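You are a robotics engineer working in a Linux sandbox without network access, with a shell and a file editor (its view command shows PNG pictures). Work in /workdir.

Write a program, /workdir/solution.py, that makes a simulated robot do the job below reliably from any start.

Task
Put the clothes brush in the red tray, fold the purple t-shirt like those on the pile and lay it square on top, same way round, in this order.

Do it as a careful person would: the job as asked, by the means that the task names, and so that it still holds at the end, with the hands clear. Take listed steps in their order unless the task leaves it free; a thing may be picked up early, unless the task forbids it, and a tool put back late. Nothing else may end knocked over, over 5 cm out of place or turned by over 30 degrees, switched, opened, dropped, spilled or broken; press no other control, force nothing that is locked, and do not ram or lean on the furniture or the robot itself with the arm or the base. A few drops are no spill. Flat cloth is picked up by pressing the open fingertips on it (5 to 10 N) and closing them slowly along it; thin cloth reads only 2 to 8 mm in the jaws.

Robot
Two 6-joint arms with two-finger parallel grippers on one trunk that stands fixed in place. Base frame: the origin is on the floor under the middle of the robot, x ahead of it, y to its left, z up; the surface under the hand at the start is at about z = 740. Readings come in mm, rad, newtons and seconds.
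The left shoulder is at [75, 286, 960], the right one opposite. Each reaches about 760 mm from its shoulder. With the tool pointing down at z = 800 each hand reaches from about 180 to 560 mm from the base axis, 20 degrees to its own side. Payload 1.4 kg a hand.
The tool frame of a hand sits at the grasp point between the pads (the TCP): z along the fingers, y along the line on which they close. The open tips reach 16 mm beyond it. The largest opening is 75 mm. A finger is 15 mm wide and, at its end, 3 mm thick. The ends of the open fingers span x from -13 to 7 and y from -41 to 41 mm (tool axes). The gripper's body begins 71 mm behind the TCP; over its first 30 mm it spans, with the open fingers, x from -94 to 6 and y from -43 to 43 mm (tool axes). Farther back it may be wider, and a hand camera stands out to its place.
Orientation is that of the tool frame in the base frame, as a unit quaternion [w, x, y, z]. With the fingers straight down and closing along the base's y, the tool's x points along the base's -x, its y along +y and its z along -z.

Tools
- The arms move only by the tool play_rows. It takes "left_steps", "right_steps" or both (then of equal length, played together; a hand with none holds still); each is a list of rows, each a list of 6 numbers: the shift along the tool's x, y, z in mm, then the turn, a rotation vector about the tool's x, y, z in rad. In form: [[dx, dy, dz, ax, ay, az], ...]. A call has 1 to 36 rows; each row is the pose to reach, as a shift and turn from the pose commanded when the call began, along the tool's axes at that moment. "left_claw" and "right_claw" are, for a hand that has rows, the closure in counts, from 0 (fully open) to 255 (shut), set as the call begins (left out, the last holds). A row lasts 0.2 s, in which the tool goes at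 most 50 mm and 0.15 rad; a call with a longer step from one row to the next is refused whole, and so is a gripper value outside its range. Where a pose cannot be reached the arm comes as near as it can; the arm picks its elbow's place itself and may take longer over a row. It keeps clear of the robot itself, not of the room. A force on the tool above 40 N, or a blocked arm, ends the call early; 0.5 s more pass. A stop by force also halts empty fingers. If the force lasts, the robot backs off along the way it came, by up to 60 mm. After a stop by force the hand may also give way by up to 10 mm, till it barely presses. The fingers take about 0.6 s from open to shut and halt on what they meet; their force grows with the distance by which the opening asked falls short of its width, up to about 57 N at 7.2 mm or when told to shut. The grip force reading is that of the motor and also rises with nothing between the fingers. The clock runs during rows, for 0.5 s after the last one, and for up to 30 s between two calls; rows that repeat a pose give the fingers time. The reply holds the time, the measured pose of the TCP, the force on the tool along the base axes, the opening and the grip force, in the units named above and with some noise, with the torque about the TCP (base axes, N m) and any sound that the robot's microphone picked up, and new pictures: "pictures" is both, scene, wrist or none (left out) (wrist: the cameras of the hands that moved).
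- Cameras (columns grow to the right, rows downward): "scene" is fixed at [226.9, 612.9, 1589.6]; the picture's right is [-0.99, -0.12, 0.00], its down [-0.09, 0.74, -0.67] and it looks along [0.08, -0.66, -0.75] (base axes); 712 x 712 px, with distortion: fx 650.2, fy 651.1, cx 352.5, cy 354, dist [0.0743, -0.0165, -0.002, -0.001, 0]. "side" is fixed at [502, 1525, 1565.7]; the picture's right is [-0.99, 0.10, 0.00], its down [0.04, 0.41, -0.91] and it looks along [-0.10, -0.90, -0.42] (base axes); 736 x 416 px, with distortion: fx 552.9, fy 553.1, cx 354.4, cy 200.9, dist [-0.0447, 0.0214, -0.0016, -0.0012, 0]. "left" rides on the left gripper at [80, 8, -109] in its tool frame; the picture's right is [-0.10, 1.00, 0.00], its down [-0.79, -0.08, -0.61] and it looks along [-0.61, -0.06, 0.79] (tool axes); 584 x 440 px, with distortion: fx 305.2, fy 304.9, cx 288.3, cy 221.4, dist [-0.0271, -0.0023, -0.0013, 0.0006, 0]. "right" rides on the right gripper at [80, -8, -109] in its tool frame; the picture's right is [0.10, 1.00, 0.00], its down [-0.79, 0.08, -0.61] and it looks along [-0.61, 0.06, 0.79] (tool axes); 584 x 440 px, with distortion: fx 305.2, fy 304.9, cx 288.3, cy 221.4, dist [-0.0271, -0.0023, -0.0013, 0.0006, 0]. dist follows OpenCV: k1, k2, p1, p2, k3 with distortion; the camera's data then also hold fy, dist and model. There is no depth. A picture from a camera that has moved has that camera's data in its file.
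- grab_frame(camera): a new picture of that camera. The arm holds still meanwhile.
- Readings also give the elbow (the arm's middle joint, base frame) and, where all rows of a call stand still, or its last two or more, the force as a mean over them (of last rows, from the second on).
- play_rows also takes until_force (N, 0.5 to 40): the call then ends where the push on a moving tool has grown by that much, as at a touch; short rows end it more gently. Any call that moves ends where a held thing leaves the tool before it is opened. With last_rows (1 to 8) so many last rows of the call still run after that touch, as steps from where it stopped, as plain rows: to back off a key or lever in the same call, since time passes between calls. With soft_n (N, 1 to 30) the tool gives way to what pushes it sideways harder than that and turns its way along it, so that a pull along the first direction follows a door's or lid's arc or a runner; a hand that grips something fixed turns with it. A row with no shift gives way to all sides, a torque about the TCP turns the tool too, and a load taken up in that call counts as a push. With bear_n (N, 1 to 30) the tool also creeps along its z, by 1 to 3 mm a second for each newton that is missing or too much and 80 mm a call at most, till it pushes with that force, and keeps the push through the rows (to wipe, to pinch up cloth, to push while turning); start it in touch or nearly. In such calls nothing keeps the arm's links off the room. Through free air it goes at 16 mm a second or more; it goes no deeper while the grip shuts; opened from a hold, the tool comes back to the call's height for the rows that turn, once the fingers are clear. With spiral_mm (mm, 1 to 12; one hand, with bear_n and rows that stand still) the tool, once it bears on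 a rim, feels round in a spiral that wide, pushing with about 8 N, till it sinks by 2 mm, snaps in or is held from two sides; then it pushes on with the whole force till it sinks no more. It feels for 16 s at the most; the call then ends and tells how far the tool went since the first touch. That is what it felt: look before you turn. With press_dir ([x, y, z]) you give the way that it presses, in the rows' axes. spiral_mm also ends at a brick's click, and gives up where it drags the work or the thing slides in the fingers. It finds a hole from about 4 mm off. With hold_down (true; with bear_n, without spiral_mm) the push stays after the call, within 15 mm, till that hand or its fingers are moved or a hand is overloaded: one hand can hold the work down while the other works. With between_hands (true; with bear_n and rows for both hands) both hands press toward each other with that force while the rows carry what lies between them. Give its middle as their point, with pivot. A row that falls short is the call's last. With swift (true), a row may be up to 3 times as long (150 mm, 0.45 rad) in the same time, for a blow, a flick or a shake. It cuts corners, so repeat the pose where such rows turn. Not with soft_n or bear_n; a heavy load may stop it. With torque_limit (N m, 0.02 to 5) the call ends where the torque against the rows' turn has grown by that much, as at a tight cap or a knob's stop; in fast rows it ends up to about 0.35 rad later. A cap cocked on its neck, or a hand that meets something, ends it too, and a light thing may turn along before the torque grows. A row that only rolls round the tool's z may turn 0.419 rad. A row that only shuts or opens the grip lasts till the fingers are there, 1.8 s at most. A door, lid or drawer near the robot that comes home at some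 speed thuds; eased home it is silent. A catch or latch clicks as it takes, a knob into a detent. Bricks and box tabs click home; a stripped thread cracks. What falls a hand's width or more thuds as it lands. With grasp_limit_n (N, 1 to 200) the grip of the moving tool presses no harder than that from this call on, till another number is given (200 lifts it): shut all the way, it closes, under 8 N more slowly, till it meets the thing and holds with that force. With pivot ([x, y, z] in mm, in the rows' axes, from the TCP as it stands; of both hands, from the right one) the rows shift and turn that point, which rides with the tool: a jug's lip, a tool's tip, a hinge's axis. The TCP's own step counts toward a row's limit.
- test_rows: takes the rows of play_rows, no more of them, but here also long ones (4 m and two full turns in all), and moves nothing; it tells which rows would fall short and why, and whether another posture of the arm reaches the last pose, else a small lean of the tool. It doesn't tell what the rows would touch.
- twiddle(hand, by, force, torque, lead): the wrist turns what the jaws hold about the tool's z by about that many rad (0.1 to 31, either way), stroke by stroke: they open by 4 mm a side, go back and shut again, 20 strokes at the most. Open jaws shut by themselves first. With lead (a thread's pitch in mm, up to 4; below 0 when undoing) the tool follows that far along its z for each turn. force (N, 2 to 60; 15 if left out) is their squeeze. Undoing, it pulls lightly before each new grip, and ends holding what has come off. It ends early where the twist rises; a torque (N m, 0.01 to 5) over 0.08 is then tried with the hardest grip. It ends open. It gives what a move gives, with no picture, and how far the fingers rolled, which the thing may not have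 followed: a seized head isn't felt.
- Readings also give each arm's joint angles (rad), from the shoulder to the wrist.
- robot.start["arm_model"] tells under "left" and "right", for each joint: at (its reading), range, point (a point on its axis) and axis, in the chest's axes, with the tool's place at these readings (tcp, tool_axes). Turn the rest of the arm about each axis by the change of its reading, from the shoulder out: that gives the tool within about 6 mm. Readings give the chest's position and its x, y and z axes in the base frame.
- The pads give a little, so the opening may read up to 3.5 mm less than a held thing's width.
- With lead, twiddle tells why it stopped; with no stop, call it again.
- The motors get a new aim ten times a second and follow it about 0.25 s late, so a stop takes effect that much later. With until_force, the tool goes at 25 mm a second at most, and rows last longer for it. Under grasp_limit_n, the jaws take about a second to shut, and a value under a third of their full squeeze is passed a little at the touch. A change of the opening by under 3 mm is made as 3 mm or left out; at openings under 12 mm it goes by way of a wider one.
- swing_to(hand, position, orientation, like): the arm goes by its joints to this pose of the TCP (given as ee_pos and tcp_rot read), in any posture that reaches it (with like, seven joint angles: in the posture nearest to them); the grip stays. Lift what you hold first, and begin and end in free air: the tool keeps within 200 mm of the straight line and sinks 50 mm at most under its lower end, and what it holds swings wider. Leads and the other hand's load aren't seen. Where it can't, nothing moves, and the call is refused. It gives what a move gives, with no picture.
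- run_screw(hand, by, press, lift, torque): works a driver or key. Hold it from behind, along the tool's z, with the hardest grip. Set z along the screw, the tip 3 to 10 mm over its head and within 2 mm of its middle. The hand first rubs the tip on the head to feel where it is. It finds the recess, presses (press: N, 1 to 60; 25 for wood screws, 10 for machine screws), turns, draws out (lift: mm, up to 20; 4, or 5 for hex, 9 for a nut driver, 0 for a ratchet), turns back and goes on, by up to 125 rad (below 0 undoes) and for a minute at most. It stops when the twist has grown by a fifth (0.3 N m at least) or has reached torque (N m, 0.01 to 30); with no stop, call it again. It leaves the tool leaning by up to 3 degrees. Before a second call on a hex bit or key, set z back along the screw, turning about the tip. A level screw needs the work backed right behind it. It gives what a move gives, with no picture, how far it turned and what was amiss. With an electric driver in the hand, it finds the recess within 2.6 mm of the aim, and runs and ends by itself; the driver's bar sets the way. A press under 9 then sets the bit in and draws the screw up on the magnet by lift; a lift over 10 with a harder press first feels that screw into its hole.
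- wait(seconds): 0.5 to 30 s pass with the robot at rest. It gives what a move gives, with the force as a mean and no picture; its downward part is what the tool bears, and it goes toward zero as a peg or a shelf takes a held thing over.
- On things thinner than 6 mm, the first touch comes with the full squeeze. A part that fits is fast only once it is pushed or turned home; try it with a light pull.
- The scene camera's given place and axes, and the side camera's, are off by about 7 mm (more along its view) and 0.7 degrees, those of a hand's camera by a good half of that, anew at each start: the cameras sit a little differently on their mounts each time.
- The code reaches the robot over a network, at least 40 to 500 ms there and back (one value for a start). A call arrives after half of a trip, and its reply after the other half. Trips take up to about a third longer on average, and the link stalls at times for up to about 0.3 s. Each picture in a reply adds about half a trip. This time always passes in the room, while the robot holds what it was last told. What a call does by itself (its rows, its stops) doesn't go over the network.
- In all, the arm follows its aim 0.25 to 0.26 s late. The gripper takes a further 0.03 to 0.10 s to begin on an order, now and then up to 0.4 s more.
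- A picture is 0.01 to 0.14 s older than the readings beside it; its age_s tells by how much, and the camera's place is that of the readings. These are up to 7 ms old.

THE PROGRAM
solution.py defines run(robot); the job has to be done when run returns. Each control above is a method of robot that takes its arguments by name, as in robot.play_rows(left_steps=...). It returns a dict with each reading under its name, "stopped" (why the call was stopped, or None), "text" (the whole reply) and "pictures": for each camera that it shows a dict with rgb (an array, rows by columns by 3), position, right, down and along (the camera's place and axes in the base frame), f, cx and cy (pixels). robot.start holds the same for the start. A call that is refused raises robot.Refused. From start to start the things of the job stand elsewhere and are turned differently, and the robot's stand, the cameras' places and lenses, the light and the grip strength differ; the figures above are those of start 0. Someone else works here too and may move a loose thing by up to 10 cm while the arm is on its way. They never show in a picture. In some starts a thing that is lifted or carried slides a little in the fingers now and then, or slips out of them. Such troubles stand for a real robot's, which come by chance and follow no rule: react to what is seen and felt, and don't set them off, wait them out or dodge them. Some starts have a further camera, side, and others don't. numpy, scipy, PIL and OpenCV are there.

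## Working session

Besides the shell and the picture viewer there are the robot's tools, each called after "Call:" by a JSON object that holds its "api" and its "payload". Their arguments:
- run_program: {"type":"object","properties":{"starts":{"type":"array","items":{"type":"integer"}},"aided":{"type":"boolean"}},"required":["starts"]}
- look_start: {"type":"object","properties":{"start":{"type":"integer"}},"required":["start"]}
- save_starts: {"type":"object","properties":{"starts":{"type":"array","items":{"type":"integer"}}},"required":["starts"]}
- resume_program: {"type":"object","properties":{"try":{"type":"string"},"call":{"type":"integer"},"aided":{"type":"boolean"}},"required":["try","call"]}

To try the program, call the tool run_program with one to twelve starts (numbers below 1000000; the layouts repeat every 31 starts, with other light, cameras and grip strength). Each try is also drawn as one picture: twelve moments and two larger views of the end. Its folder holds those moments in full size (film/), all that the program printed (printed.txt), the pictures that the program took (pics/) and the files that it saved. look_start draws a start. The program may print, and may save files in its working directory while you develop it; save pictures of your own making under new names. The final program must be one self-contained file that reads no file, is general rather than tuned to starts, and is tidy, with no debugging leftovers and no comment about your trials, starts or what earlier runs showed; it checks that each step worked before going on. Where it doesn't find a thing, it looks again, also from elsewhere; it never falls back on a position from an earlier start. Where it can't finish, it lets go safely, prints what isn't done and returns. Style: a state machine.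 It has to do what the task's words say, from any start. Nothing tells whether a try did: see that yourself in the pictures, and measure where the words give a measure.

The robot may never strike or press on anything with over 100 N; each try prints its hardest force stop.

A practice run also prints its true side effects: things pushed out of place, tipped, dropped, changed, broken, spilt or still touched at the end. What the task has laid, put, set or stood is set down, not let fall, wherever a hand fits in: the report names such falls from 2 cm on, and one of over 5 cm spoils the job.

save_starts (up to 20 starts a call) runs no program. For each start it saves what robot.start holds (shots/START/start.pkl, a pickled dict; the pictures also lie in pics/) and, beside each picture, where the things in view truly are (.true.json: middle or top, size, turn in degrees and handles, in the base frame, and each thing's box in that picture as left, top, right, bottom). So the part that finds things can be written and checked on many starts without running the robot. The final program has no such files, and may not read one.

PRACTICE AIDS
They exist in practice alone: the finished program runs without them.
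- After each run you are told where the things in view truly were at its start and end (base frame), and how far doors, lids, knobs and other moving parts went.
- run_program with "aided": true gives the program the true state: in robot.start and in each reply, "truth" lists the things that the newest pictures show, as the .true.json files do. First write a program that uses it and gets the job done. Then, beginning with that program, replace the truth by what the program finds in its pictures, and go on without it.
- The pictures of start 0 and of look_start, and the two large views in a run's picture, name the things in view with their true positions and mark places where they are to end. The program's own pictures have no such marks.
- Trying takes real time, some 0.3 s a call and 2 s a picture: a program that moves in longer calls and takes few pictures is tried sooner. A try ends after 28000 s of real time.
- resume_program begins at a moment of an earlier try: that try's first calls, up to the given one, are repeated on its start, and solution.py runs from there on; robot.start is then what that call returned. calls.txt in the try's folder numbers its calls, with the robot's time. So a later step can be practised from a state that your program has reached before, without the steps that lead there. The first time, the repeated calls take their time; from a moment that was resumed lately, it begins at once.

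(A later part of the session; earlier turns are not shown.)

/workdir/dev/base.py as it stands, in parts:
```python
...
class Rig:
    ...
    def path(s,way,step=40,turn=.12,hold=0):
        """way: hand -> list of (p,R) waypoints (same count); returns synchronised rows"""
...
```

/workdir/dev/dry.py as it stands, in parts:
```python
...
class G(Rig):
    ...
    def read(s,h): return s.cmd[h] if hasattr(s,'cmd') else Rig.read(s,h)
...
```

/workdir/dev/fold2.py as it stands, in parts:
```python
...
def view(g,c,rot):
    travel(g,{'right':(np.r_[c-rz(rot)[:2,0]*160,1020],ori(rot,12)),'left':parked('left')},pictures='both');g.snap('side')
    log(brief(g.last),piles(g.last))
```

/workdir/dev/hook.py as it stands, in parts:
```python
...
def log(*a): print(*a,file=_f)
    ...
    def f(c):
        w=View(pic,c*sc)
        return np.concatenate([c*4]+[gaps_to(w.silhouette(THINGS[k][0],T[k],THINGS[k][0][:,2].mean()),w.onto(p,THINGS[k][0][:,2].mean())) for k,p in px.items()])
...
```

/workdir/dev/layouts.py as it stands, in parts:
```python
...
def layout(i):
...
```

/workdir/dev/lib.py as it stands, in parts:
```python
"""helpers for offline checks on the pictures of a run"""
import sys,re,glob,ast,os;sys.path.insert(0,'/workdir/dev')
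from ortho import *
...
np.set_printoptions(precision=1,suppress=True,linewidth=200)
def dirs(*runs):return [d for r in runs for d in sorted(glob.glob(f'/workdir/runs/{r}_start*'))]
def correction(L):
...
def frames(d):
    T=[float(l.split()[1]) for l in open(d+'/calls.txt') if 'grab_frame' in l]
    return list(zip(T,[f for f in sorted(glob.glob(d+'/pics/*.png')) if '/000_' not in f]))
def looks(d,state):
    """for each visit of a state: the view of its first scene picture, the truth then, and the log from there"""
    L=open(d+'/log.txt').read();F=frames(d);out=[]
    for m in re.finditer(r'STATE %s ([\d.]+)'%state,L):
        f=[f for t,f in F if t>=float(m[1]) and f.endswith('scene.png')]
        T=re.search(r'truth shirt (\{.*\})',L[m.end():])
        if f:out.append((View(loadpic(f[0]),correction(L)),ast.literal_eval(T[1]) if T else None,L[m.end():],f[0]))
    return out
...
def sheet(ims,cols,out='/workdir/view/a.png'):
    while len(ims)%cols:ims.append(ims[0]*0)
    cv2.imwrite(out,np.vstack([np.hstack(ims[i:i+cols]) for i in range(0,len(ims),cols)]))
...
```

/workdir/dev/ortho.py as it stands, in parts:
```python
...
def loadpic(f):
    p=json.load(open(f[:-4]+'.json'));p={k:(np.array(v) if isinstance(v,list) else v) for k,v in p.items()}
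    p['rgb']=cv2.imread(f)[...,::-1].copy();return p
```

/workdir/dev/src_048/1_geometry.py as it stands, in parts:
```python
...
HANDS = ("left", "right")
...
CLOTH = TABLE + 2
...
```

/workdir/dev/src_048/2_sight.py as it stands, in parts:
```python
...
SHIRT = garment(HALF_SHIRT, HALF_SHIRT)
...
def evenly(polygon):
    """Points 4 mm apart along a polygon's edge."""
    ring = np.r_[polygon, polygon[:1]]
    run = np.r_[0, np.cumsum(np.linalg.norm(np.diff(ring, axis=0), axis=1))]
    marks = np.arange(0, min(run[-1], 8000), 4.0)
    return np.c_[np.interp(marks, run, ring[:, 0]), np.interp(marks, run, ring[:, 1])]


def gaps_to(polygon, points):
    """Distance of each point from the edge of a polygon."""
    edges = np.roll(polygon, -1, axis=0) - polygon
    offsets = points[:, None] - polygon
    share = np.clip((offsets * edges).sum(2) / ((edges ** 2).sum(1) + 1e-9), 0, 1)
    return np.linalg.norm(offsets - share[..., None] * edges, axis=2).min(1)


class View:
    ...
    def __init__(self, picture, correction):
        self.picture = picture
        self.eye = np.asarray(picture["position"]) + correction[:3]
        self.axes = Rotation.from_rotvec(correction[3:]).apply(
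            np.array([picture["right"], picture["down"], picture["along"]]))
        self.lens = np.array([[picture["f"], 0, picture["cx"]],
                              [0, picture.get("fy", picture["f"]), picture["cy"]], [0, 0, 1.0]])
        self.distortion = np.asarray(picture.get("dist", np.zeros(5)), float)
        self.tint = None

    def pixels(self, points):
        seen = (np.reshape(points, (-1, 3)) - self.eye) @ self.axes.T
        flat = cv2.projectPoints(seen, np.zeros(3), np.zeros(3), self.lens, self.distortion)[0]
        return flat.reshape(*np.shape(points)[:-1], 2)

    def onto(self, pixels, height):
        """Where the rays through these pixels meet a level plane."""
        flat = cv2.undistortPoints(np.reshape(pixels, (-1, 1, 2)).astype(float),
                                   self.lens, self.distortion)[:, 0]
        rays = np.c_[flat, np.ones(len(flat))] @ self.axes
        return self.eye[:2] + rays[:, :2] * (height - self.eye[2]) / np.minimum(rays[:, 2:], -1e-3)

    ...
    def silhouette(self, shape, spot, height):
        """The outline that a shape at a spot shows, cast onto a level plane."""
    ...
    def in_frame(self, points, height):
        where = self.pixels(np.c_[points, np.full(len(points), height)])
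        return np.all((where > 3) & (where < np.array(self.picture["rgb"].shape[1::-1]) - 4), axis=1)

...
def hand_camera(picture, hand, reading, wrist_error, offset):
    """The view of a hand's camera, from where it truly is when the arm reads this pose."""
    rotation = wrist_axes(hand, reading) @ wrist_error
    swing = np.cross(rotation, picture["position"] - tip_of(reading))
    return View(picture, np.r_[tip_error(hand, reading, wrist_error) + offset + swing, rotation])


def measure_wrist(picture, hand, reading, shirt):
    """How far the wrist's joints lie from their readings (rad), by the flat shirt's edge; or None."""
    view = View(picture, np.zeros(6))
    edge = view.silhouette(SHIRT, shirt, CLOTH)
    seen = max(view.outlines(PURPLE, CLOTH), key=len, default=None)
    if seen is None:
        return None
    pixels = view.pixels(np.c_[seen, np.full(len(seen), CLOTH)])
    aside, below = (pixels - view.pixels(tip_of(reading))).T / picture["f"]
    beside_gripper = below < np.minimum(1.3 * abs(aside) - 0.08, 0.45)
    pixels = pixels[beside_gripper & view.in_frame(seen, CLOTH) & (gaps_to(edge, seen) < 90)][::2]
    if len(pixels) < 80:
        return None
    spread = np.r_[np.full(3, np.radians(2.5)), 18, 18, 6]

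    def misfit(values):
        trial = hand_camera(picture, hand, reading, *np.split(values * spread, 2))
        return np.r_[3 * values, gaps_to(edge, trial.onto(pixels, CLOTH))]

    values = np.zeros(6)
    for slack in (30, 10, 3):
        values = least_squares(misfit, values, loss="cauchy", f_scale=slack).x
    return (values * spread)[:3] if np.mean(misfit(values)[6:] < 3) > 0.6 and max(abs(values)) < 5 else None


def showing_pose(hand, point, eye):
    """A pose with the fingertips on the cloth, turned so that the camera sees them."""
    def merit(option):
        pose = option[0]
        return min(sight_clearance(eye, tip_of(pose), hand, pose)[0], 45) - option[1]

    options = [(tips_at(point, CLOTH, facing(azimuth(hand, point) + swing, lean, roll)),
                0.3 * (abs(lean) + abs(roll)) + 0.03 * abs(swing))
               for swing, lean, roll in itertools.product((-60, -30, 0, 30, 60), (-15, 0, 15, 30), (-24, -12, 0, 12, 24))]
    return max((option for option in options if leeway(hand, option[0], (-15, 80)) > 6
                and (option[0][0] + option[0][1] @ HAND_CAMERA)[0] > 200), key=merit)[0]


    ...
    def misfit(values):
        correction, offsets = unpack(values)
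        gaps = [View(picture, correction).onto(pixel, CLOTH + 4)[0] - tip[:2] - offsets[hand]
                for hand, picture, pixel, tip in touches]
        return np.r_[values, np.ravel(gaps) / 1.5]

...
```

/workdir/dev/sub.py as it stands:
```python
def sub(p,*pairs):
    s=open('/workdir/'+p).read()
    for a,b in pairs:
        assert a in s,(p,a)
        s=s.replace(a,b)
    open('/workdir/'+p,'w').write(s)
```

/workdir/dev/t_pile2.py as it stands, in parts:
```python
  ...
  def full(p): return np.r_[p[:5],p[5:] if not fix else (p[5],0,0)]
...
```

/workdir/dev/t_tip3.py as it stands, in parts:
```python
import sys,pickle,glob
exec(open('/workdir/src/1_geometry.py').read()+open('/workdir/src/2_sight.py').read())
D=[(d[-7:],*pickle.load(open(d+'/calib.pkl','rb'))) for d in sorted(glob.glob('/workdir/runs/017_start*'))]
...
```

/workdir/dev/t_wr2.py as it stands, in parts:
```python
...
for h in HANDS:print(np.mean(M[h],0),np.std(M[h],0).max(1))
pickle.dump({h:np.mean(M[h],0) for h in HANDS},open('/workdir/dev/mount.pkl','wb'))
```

```bash
cd /workdir; cat > dev/t_wr3.py <<'E'
import sys;sys.path.insert(0,'/workdir/dev')
from lib import *
import pickle
from layouts import layout
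MT=pickle.load(open('/workdir/dev/mount.pkl','rb'))
def reading(p,h):
    A=np.array([p['right'],p['down'],p['along']]);R=Rotation.from_matrix(A.T@np.linalg.inv(MT[h][1:].T)).as_matrix()
    return np.array(p['position'])-R@MT[h][0],R
import inspect
src=open('/workdir/src/2_sight.py').read();src=src[src.index('def measure_wrist'):src.index('def showing_pose')]
def variant(name,*subs):
    s=src.replace('def measure_wrist','def '+name)
    for a,b in subs:assert a in s;s=s.replace(a,b)
    exec(s,globals());return globals()[name]
tight=variant('tight',('18, 18, 6','7, 7, 5'))
res={}
for d in dirs(*sys.argv[1:]):
    L=open(d+'/log.txt').read();n=int(d.split('start')[1])
    sh=[np.array(x.split(),float) for x in re.findall(r"find \['shirt'\] \[(.*?)\]",L)]
    after=np.array(re.search(r"calib .*?find \['shirt'\] \[(.*?)\]",L,re.S)[1].split(),float)
    s=layout(n)['shirt']['neck'];T=np.array([s[0]-484,s[1],0])
    for h in HANDS:
        p=loadpic([f for t,f in frames(d) if f.endswith(h+'.png')][0]);r=reading(p,h)
        o=[measure_wrist(p,h,r,sh[0]),measure_wrist(p,h,r,after),tight(p,h,r,after),tight(p,h,r,T)]
        res[n,h]=([np.degrees(x) if x is not None else np.full(3,np.nan) for x in o],sh[0]-T,after-T)
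pickle.dump(res,open('/workdir/dev/wr3.pkl','wb'))
for (n,h),(o,a,b) in sorted(res.items(),key=lambda k:(k[0][0]%31,k[0][1])):print(n%31,n,h[0],*o,a,b)
E
timeout 570 python3 dev/t_wr3.py 045 046 047 049
```

```text
0 2139 l [-0.4 -1.5  0.5] [-0.5 -1.5  0.2] [-0.5 -1.5  0.2] [-0.6 -1.6 -0.4] [-4.7  4.2 -0.9] [ 0.3  2.9 -0.6]
0 2139 r [-1.5 -1.7 -0.4] [-1.4 -1.7 -0.7] [-1.4 -1.7 -0.7] [-1.3 -1.7 -1.3] [-4.7  4.2 -0.9] [ 0.3  2.9 -0.6]
1 2140 l [-1.5  1.7 -4.3] [-1.5  1.7 -4.7] [-1.5  1.7 -4.7] [-1.5  1.7 -4.6] [-14.9   5.5  -0.3] [0.2 0.1 0.1]
1 2140 r [ 2.8 -1.8 -2.4] [ 2.9 -1.9 -2.8] [ 2.8 -1.8 -2.8] [ 2.8 -1.8 -2.7] [-14.9   5.5  -0.3] [0.2 0.1 0.1]
2 2141 l [ 0.6 -0.2 -1.5] [ 0.6 -0.2 -1.6] [ 0.6 -0.3 -1.6] [ 0.5 -0.2 -2. ] [ 0.2 -7.  -0.5] [-1.3 -1.4 -0.4]
2 2141 r [ 0.5 -1.9 -0. ] [ 0.5 -1.9 -0.1] [ 0.5 -1.9 -0.1] [ 0.6 -1.9 -0.5] [ 0.2 -7.  -0.5] [-1.3 -1.4 -0.4]
3 2142 l [ 0.5 -0.2 -1.3] [ 0.5 -0.2 -1.4] [ 0.5 -0.2 -1.4] [ 0.5 -0.2 -1.8] [  0.7 -10.5  -0.5] [ 0.4 -0.4 -0.4]
3 2142 r [ 0.3 -1.8  0.6] [ 0.3 -1.8  0.5] [ 0.4 -1.9  0.5] [ 0.4 -1.9  0.1] [  0.7 -10.5  -0.5] [ 0.4 -0.4 -0.4]
4 2143 l [1.4 0.5 0.5] [ 1.3  0.4 -0.3] [ 1.3  0.4 -0.3] [ 1.1  0.3 -1. ] [-21.6  12.1  -1.5] [ 0.9  3.1 -0.7]
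4 2143 r [-0.7 -1.5  3.1] [-0.6 -1.5  2.3] [-0.6 -1.5  2.3] [-0.5 -1.6  1.6] [-21.6  12.1  -1.5] [ 0.9  3.1 -0.7]
5 2144 l [0.7 3.9 6.2] [0.6 3.8 5.3] [0.6 3.8 5.3] [0.7 3.8 5.6] [ 2.7 13.7 -0.6] [ 1.9 -0.7  0.3]
5 2144 r [ 0.9 -1.4  3.5] [ 1.1 -1.5  2.6] [ 1.1 -1.4  2.6] [ 1.  -1.4  2.9] [ 2.7 13.7 -0.6] [ 1.9 -0.7  0.3]
6 2145 l [-0.5  3.8 -2.7] [-0.4  3.8 -1.8] [-0.4  3.7 -1.8] [-0.4  3.7 -1.8] [  6.6 -19.8   0.9] [ 0.8 -1.4 -0. ]
6 2145 r [ 1.1 -0.2 -1.9] [ 0.8 -0.1 -1. ] [ 1.  -0.1 -0.9] [ 0.9 -0.1 -0.9] [  6.6 -19.8   0.9] [ 0.8 -1.4 -0. ]
7 2146 l [-4.6  2.8  1.5] [-4.6  2.9  1.5] [-4.6  2.8  1.5] [-4.5  2.8  1.8] [ -0.8 -16.5   0.3] [-0.7 -2.7  0.3]
7 2146 r [0.3 0.6 0.4] [0.3 0.6 0.4] [0.3 0.7 0.4] [0.2 0.6 0.7] [ -0.8 -16.5   0.3] [-0.7 -2.7  0.3]
8 2147 l [ 1.1 -0.1 -2.6] [ 1.1 -0.1 -2.5] [ 1.1 -0.1 -2.5] [ 1.  -0.2 -3.1] [-3.7 13.5 -0.5] [ 0.9  4.6 -0.6]
8 2147 r [-1.5 -1.4 -1.1] [-1.5 -1.4 -1. ] [-1.5 -1.4 -1. ] [-1.4 -1.4 -1.6] [-3.7 13.5 -0.5] [ 0.9  4.6 -0.6]
9 2148 l [ 1.3  0.4 -2.5] [ 1.4  0.5 -1.8] [ 1.4  0.5 -1.9] [ 1.4  0.4 -2.3] [14.5  2.3  0.2] [ 0.5  2.2 -0.4]
9 2148 r [-2.7 -1.   0.5] [-2.8 -0.9  1.1] [-2.8 -0.9  1.1] [-2.7 -0.9  0.7] [14.5  2.3  0.2] [ 0.5  2.2 -0.4]
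10 2149 l [-3.5  0.1 -1.5] [-3.4  0.1 -1.4] [-3.4  0.1 -1.4] [-3.5  0.1 -1.5] [-12.6   9.   -0. ] [ 1.2  1.6 -0.1]
10 2149 r [ 2.2 -2.6 -0.7] [ 2.2 -2.6 -0.6] [ 2.2 -2.5 -0.6] [ 2.3 -2.6 -0.7] [-12.6   9.   -0. ] [ 1.2  1.6 -0.1]
11 2150 l [ 1.6  2.5 -0.3] [ 1.6  2.5 -0.3] [ 1.6  2.5 -0.3] [ 1.6  2.5 -0.7] [ -6.1 -25.8  -0.4] [ 2.4 -0.6 -0.4]
11 2150 r [-1.7 -2.1  2. ] [-1.7 -2.1  2. ] [-1.7 -2.1  2. ] [-1.7 -2.1  1.5] [ -6.1 -25.8  -0.4] [ 2.4 -0.6 -0.4]
12 2151 l [ 2.7 -0.5 -6.6] [ 2.6 -0.5 -6.7] [ 2.6 -0.6 -6.7] [ 2.6 -0.6 -7.1] [-0.6 -3.4 -0.5] [ 0.2 -0.6 -0.4]
12 5003 l [ 2.8 -0.7 -8. ] [ 2.9 -0.6 -7.2] [ 2.9 -0.6 -7.2] [ 2.9 -0.7 -7.4] [3.8 5.6 0.6] [ 0.1  1.4 -0.2]
12 2151 r [-1.3 -1.4  1. ] [-1.2 -1.4  0.9] [-1.2 -1.3  0.9] [-1.2 -1.4  0.5] [-0.6 -3.4 -0.5] [ 0.2 -0.6 -0.4]
12 5003 r [-1.2 -2.   0.2] [-1.3 -2.   1. ] [-1.3 -2.   1. ] [-1.2 -2.   0.8] [3.8 5.6 0.6] [ 0.1  1.4 -0.2]
13 2152 l [-1.   3.1  0.3] [-1.1  3.1 -0.2] [-1.   3.1 -0.2] [-1.1  3.1 -0.3] [-3.9 12.8 -0.6] [ 1.3  0.1 -0.1]
13 2152 r [ 1.6 -1.2 -0.9] [ 1.7 -1.3 -1.4] [ 1.7 -1.2 -1.4] [ 1.7 -1.2 -1.5] [-3.9 12.8 -0.6] [ 1.3  0.1 -0.1]
14 2122 l [3.1 3.6 7.1] [2.9 3.5 6.2] [3.  3.5 6.2] [3.  3.5 6.5] [-15.9   9.7  -0.6] [-0.4  1.8  0.3]
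14 2153 l [2.9 3.1 6.1] [2.9 3.1 6. ] [2.9 3.1 6. ] [3.  3.1 6.2] [  4.  -12.    0.1] [3.9 1.1 0.2]
14 2122 r [-3.3 -1.2  1.7] [-3.1 -1.2  0.8] [-3.2 -1.1  0.8] [-3.2 -1.2  1.1] [-15.9   9.7  -0.6] [-0.4  1.8  0.3]
14 2153 r [-2.9 -1.3  1.5] [-2.9 -1.3  1.4] [-3.  -1.3  1.4] [-3.  -1.2  1.6] [  4.  -12.    0.1] [3.9 1.1 0.2]
15 2123 l [-0.1 -0.3  0.9] [-0.1 -0.3  0.7] [-0.1 -0.3  0.7] [-0.2 -0.3  0.3] [-3.4 11.7 -0.6] [ 0.6  0.6 -0.4]
15 2154 l [-0.2  0.4  0.3] [-0.3  0.4 -0.5] [-0.3  0.4 -0.5] [-0.2  0.4 -0.4] [  1.  -15.7  -0.6] [1.5 1.  0.1]
15 5006 l [-0.1  0.3 -0.7] [0.1 0.4 0.5] [0.1 0.4 0.5] [-0.   0.3 -0. ] [-39.1  24.2   0.7] [-4.1 10.6 -0.5]
15 2123 r [ 3.6 -2.4 -2.8] [ 3.6 -2.4 -3. ] [ 3.6 -2.4 -3. ] [ 3.7 -2.4 -3.4] [-3.4 11.7 -0.6] [ 0.6  0.6 -0.4]
15 2154 r [ 3.8 -2.6 -2.7] [ 3.9 -2.6 -3.5] [ 3.9 -2.6 -3.5] [ 3.9 -2.6 -3.4] [  1.  -15.7  -0.6] [1.5 1.  0.1]
15 5006 r [ 0.9 -0.7 -4.3] [ 1.2 -0.9 -3. ] [ 1.4 -1.  -3. ] [ 1.9 -1.2 -3.4] [-39.1  24.2   0.7] [-4.1 10.6 -0.5]
16 2124 l [1.9 3.2 5.4] [1.9 3.2 5.3] [1.9 3.2 5.3] [1.9 3.2 5.7] [12.2 20.8  0.2] [4.6 0.3 0.4]
16 2124 r [ 0.9 -3.8 -1.8] [ 0.9 -3.8 -2. ] [ 0.9 -3.8 -2. ] [ 0.9 -3.8 -1.6] [12.2 20.8  0.2] [4.6 0.3 0.4]
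17 2125 l [-5.9  2.3  1. ] [nan nan nan] [-3.3  4.2 -0.2] [-2.8  4.5  0.4] [ -7.7 -27.8  -0.4] [ 2.4 -3.6  0.6]
17 5008 l [-3.1  3.7 -0.5] [-3.   3.7 -0.2] [-3.   3.7 -0.2] [-2.9  3.7  0.2] [-13.  -16.9   0.7] [-0.1  1.2  0.4]
17 2125 r [ 6.  -2.6  0.8] [ 6.1 -2.8 -0.2] [ 6.2 -2.8 -0.2] [ 6.  -2.6  0.4] [ -7.7 -27.8  -0.4] [ 2.4 -3.6  0.6]
17 5008 r [ 5.7 -2.8 -0.8] [ 5.6 -2.8 -0.5] [ 5.7 -2.8 -0.5] [ 5.6 -2.8 -0.1] [-13.  -16.9   0.7] [-0.1  1.2  0.4]
18 2126 l [ 0.3 -0.7 -2.2] [ 0.5 -0.7 -1. ] [ 0.5 -0.7 -1. ] [ 0.4 -0.7 -1.2] [  2.4 -34.1   1. ] [-0.6  1.3 -0.2]
18 2126 r [ 0.3 -2.3 -1.9] [ 0.1 -2.2 -0.7] [ 0.1 -2.2 -0.7] [ 0.1 -2.2 -0.9] [  2.4 -34.1   1. ] [-0.6  1.3 -0.2]
19 2127 l [-3.7 -0.2  0.8] [-3.7 -0.2  0.9] [-3.8 -0.2  0.9] [-3.8 -0.2  0.6] [-6.5  4.4 -0.2] [ 0.4  2.7 -0.3]
19 2127 r [-3.2 -0.5 -0.7] [-3.2 -0.6 -0.6] [-3.2 -0.6 -0.6] [-3.1 -0.6 -0.9] [-6.5  4.4 -0.2] [ 0.4  2.7 -0.3]
20 2128 l [ 1.5 -0.7 -0.3] [ 1.4 -0.7 -0.7] [ 1.4 -0.7 -0.7] [ 1.4 -0.7 -0.5] [-4.4 15.1 -0.3] [-0.4  3.1  0.1]
20 2128 r [ 2.8 -2.2  2.1] [ 2.8 -2.2  1.7] [ 2.8 -2.2  1.7] [ 2.8 -2.2  1.8] [-4.4 15.1 -0.3] [-0.4  3.1  0.1]
21 2129 l [-3.2  1.2  2.2] [-3.1  1.2  2.5] [-3.1  1.3  2.5] [-3.1  1.3  2.3] [ 6.9 -5.   0.1] [ 1.5  1.5 -0.2]
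21 2129 r [-0.1 -1.4 -2.4] [-0.1 -1.4 -2.1] [-0.1 -1.3 -2.1] [-0.1 -1.3 -2.3] [ 6.9 -5.   0.1] [ 1.5  1.5 -0.2]
22 2130 l [-0.   1.   0.9] [0.  1.  0.9] [-0.   1.   0.9] [-0.   1.   0.9] [-6.7 -7.2  0. ] [ 0.5  0.3 -0. ]
22 2130 r [-0.2 -1.2 -1.5] [-0.2 -1.2 -1.5] [-0.2 -1.2 -1.5] [-0.2 -1.2 -1.5] [-6.7 -7.2  0. ] [ 0.5  0.3 -0. ]
23 2131 l [ 0.4  1.6 -1.7] [ 0.4  1.6 -1.8] [ 0.3  1.5 -1.8] [ 0.3  1.5 -1.9] [-4.9 10.  -0.3] [ 0.4  1.2 -0.1]
23 2131 r [ 3.8 -0.7  1.5] [ 3.9 -0.8  1.3] [ 3.9 -0.7  1.3] [ 3.9 -0.7  1.2] [-4.9 10.  -0.3] [ 0.4  1.2 -0.1]
24 2132 l [ 3.5 -0.7 -0.6] [ 3.5 -0.6 -0.4] [ 3.5 -0.6 -0.4] [ 3.5 -0.7 -0.7] [ -7.6 -14.8  -0.1] [ 4.2  0.8 -0.3]
24 2163 l [ 3.5 -0.7 -0.5] [ 3.5 -0.8 -1.1] [ 3.4 -0.8 -1.1] [ 3.5 -0.7 -0.7] [ 16.3 -11.1  -0.2] [ 4.6 -3.3  0.4]
24 2132 r [ 4.5 -1.7 -1.9] [ 4.4 -1.7 -1.7] [ 4.4 -1.7 -1.7] [ 4.5 -1.7 -2. ] [ -7.6 -14.8  -0.1] [ 4.2  0.8 -0.3]
24 2163 r [ 4.4 -1.9 -1.3] [ 4.5 -1.9 -2. ] [ 4.5 -1.9 -1.9] [ 4.4 -1.8 -1.6] [ 16.3 -11.1  -0.2] [ 4.6 -3.3  0.4]
25 2133 l [-0.6 -0.4  0.2] [-0.6 -0.4  0.5] [-0.6 -0.3  0.5] [-0.7 -0.4 -0. ] [16.7 13.6 -0.2] [ 1.3  2.7 -0.5]
25 2164 l [-0.1 -0.2 -0.1] [-0.1 -0.2  0.2] [-0.1 -0.3  0.2] [-0.1 -0.3  0.5] [-20.6 -11.6   0.6] [ 2.4 -0.5  0.3]
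25 2133 r [-2.5 -2.3 -1.9] [-2.5 -2.2 -1.6] [-2.5 -2.2 -1.6] [-2.4 -2.2 -2.1] [16.7 13.6 -0.2] [ 1.3  2.7 -0.5]
25 2164 r [-2.4 -2.6 -2.4] [-2.5 -2.6 -2.1] [-2.4 -2.7 -2.1] [-2.5 -2.7 -1.8] [-20.6 -11.6   0.6] [ 2.4 -0.5  0.3]
26 2134 l [0.2 1.6 0. ] [ 0.2  1.6 -0.1] [ 0.2  1.6 -0.1] [ 0.2  1.6 -0.2] [  1.5 -21.7  -0.2] [ 0.7 -2.3 -0.1]
26 2134 r [-1.1 -0.4  3.8] [-1.1 -0.3  3.7] [-1.  -0.4  3.7] [-1.  -0.3  3.6] [  1.5 -21.7  -0.2] [ 0.7 -2.3 -0.1]
27 2135 l [ 3.   1.3 -0.3] [ 3.   1.3 -0.4] [ 3.1  1.3 -0.4] [ 3.1  1.3 -0.1] [ 4.7 -8.9  0.2] [0.7 3.5 0.3]
27 2135 r [-4.2 -1.9 -0.3] [-4.2 -1.9 -0.4] [-4.2 -1.8 -0.4] [-4.2 -1.9 -0.1] [ 4.7 -8.9  0.2] [0.7 3.5 0.3]
28 2136 l [-0.7  3.2  4.7] [-0.8  3.2  4.1] [-0.7  3.2  4.1] [-0.8  3.2  3.7] [ -4.2 -17.1  -1. ] [ 2.3 -0.4 -0.4]
28 2136 r [-3.1 -1.9  2.4] [-3.  -1.9  1.7] [-3.  -1.9  1.7] [-3.  -1.9  1.3] [ -4.2 -17.1  -1. ] [ 2.3 -0.4 -0.4]
29 2137 l [-0.2  0.  -5.3] [-0.1  0.  -5.2] [-0.1  0.  -5.2] [-0.2 -0.  -5.5] [  2.8 -21.4  -0.2] [ 1.   1.5 -0.3]
29 2137 r [-0.8 -0.2 -2. ] [-0.8 -0.2 -1.9] [-0.8 -0.2 -1.9] [-0.8 -0.2 -2.2] [  2.8 -21.4  -0.2] [ 1.   1.5 -0.3]
30 2138 l [2.8 1.5 4.3] [2.7 1.4 3.7] [2.7 1.4 3.7] [2.7 1.4 3.8] [14.4 10.3 -0.5] [ 3.5 -2.   0.1]
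30 2169 l [3.  1.7 4.3] [3.  1.7 4.1] [2.9 1.6 4.1] [2.9 1.6 3.7] [ 1.7 -3.7 -0.6] [ 3.   0.  -0.4]
30 2138 r [-1.6 -0.5  3.5] [-1.6 -0.6  2.9] [-1.6 -0.5  2.8] [-1.6 -0.5  2.9] [14.4 10.3 -0.5] [ 3.5 -2.   0.1]
30 2169 r [-1.3 -0.6  3.1] [-1.3 -0.6  2.9] [-1.3 -0.6  2.9] [-1.2 -0.6  2.5] [ 1.7 -3.7 -0.6] [ 3.   0.  -0.4]
```

```bash
cd /workdir; cat > dev/t_wr4.py <<'E'
import sys;sys.path.insert(0,'/workdir/dev')
from lib import *
import pickle
from layouts import layout
MT=pickle.load(open('/workdir/dev/mount.pkl','rb'))
def reading(p,h):
    A=np.array([p['right'],p['down'],p['along']]);R=Rotation.from_matrix(A.T@np.linalg.inv(MT[h][1:].T)).as_matrix()
    return np.array(p['position'])-R@MT[h][0],R
src=open('/workdir/src/2_sight.py').read();src=src[src.index('def measure_wrist'):src.index('def showing_pose')]
exec(src.replace("    return (values * spread)[:3] if","    return pixels,values*spread,misfit(values)[6:]\n    return (values * spread)[:3] if"))
ims=[]
for d,h in (('049_start5006','right'),('045_start2125','left'),('047_start2154','right'),('049_start5008','left')):
    d='/workdir/runs/'+d;L=open(d+'/log.txt').read()
    sh=np.array(re.findall(r"find \['shirt'\] \[(.*?)\]",L)[0].split(),float)
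    p=loadpic([f for t,f in frames(d) if f.endswith(h+'.png')][0]);r=reading(p,h)
    px,v,g=measure_wrist(p,h,r,sh);print(d,np.degrees(v[:3]),v[3:],len(px),np.mean(g<3),np.mean(g<1.5),np.median(g))
    im=p['rgb'][...,::-1].copy();view=hand_camera(p,h,r,v[:3],v[3:]);e=evenly(view.silhouette(SHIRT,sh,CLOTH))
    for q in view.pixels(np.c_[e,np.full(len(e),CLOTH)]):
        if abs(q).max()<2000:cv2.circle(im,tuple(np.round(q).astype(int).tolist()),0,(0,255,255),-1)
    for q in px:cv2.circle(im,tuple(np.round(q).astype(int).tolist()),1,(0,255,0),-1)
    ims.append(im)
sheet(ims,2)
E
python3 dev/t_wr4.py
```

```text
/workdir/runs/049_start5006 [ 0.9 -0.7 -4.3] [-43.2   6.4  -4.2] 106 1.0 1.0 0.22124335276012008
/workdir/runs/045_start2125 [-5.9  2.3  1. ] [ 6.6 -5.  -4.6] 100 0.98 0.98 0.1881551040386039
/workdir/runs/047_start2154 [ 3.8 -2.6 -2.7] [ -4.3 -18.7  -8.8] 132 1.0 0.9621212121212122 0.12658831736523576
/workdir/runs/049_start5008 [-3.1  3.7 -0.5] [-10.8 -15.2  -6.4] 118 1.0 0.9915254237288136 0.17868773607179061
```

View /workdir/view/a.png

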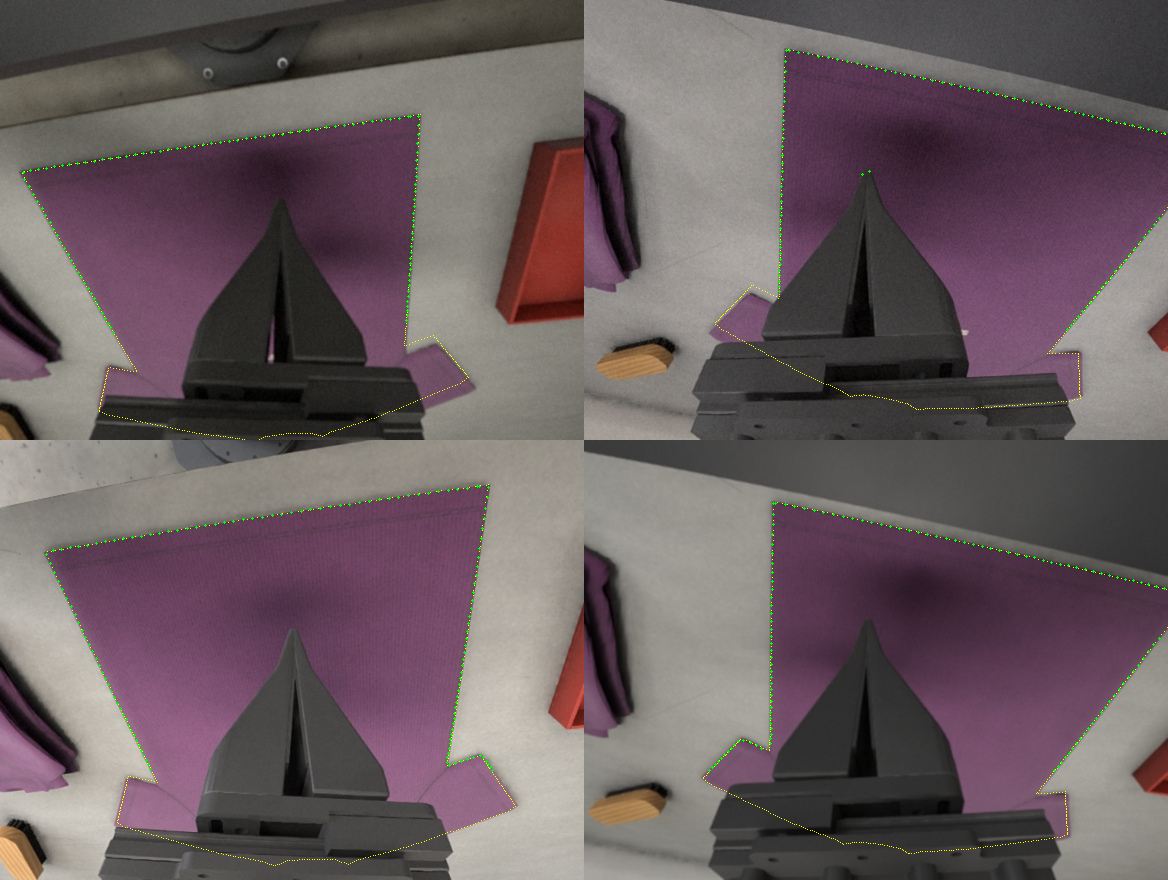

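```bash
cd /workdir; python3 - <<'E'
import sys;sys.path.insert(0,'dev')
from sub import sub
sub('src/2_sight.py',("""    beside_gripper = below < np.minimum(1.3 * abs(aside) - 0.08, 0.45)
    pixels = pixels[beside_gripper & view.in_frame(seen, CLOTH) & (gaps_to(edge, seen) < 90)][::2]
    if len(pixels) < 80:
        return None
""","""    nearness = 250 / np.linalg.norm(np.c_[seen, np.full(len(seen), CLOTH)] - view.eye, axis=1)
    usable = (below < 1.3 * abs(aside) - 0.08) & view.in_frame(seen, CLOTH) & (nearness ** 2 * gaps_to(edge, seen) < 110)
    pixels, nearness = pixels[usable][::2], nearness[usable][::2]
    if len(pixels) < 80:
        return None
"""),("gaps_to(edge, trial.onto(pixels, CLOTH))]","nearness * gaps_to(edge, trial.onto(pixels, CLOTH))]"))
E
cat > dev/t_wr3.py <<'E'
import sys;sys.path.insert(0,'/workdir/dev')
from lib import *
import pickle
from layouts import layout
MT=pickle.load(open('/workdir/dev/mount.pkl','rb'))
def reading(p,h):
    A=np.array([p['right'],p['down'],p['along']]);R=Rotation.from_matrix(A.T@np.linalg.inv(MT[h][1:].T)).as_matrix()
    return np.array(p['position'])-R@MT[h][0],R
src=open('/workdir/src/2_sight.py').read();src=src[src.index('def measure_wrist'):src.index('def showing_pose')]
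exec(src.replace("    return (values * spread)[:3] if","    globals()['Q']=np.mean(misfit(values)[6:] < 3),len(pixels)\n    return (values * spread)[:3] if"))
old=pickle.load(open('/workdir/dev/wr3.pkl','rb'));D=[]
for d in dirs(*sys.argv[1:]):
    L=open(d+'/log.txt').read();n=int(d.split('start')[1])
    sh=np.array(re.findall(r"find \['shirt'\] \[(.*?)\]",L)[0].split(),float)
    s=layout(n)['shirt']['neck'];T=np.array([s[0]-484,s[1],0])
    for h in HANDS:
        p=loadpic([f for t,f in frames(d) if f.endswith(h+'.png')][0]);r=reading(p,h)
        o=[];q=[]
        for prior in (sh,T+(-40,25,0),T+(35,-30,0)):
            x=measure_wrist(p,h,r,prior);o.append(np.degrees(x) if x is not None else np.full(3,np.nan));q.append(round(float(Q[0]),2))
        ref=old[n,h][0][0];D.append([x-ref for x in o]+[q])
        if not np.all(abs(np.array(o)-ref)[:,:2]<.7) or min(q)<.75:print(n%31,n,h[0],'old',ref,'new',*o,q,Q[1])
D=np.array(D);np.set_printoptions(precision=2);print(np.nanmedian(D,0),np.nanstd(D,0),np.nanmin(D[:,3],0))
E
timeout 570 python3 dev/t_wr3.py 045 046 047 049
```

```text
17 2125 l old [-5.9  2.3  1. ] new [-4.7  3.   1. ] [-4.1  3.1  0.6] [-4.8  3.   0.6] [0.89, 0.89, 0.89] 140
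18 2126 l old [ 0.3 -0.7 -2.2] new [ 0.2 -1.5 -2.2] [ 0.4 -1.5 -1.2] [ 0.3 -1.5 -1.2] [0.94, 0.94, 0.94] 180
27 2135 r old [-4.2 -1.9 -0.3] new [-4.3 -1.9 -0.4] [-4.3 -1.8 -0.2] [nan nan nan] [0.95, 0.95, 0.85] 149
15 5006 r old [ 0.9 -0.7 -4.3] new [ 3.1 -1.2 -3.9] [ 3.  -1.2 -3.2] [ 3.  -1.2 -3.2] [0.99, 0.99, 0.99] 160
[[-0.07 -0.03 -0.01]
 [-0.09  0.   -0.28]
 [-0.07 -0.02 -0.28]
 [ 0.99  0.99  0.99]] [[0.31 0.38 0.12]
 [0.35 0.4  0.56]
 [0.31 0.37 0.56]
 [0.04 0.04 0.04]] [0.83 0.83 0.83]
```

```bash
cd /workdir; python3 dev/t_wr4.py; sed -n 9,12p runs/045_start2125/log.txt | cut -c1-170; grep -A2 "travel<gauge" runs/045_start2125/log.txt runs/049_start5006/log.txt | grep "tip \[ *[12][0-9][0-9]\." | cut -c1-190
```

```text
/workdir/runs/049_start5006 [ 3.1 -1.2 -3.9] [-47.   23.2  -7.8] 160 0.9875 0.96875 0.24149701791531847
/workdir/runs/045_start2125 [-4.7  3.   1. ] [  3.4 -13.5  -7.4] 140 0.8857142857142857 0.8714285714285714 0.21918308837073514
/workdir/runs/047_start2154 [ 3.5 -1.9 -2.9] [ -1.7 -21.6  -8.2] 177 1.0 1.0 0.25727161601756804
/workdir/runs/049_start5008 [-3.3  3.1 -0.4] [ -9.  -12.9  -4.8] 165 0.9090909090909091 0.896969696969697 0.31663897951907494
   truth red tray [315.0, 345.0, 754.0] 0.0 0
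[2] move<travel<gauge_wrist<calibrate rows=24 t=11.8 real=6 stop=None
    left tip [216.9 -77.5 883.5] off [1.1 0.6 2.3] lag [0. 0. 0.] rot [-0.6 -0.2 -0.2] F [0.1, 1.2, -0.3] w 0.0 41.1
    right tip [-210.7 -624.1  906.3] off [ 1.  -0.3  2.1] lag [0. 0. 0.] rot [ 0.   0.1 -0. ] F [0.1, 0.4, 0.8] w 0.0 43.2
runs/045_start2125/log.txt-    left tip [216.9 -77.5 883.5] off [1.1 0.6 2.3] lag [0. 0. 0.] rot [-0.6 -0.2 -0.2] F [0.1, 1.2, -0.3] w 0.0 41.1
runs/045_start2125/log.txt-    right tip [216.4  42.2 879.3] off [-0.4  0.2 -1.9] lag [0. 0. 0.] rot [-0.6 -0.1  0.1] F [0.9, 1.5, -0.5] w 0.0 43.2
runs/049_start5006/log.txt-    left tip [234.8  26.8 881.3] off [-0.8  2.1  0.1] lag [0. 0. 0.] rot [ 0.3  0.1 -0.1] F [1.4, -0.7, 0.0] w 0.0 39.8
runs/049_start5006/log.txt-    right tip [237.3 148.8 880.2] off [ 3.2  4.1 -1. ] lag [0. 0. 0.] rot [ 0.6 -0.6  0.2] F [3.5, 7.9, 1.3] w 0.0 39.9
```

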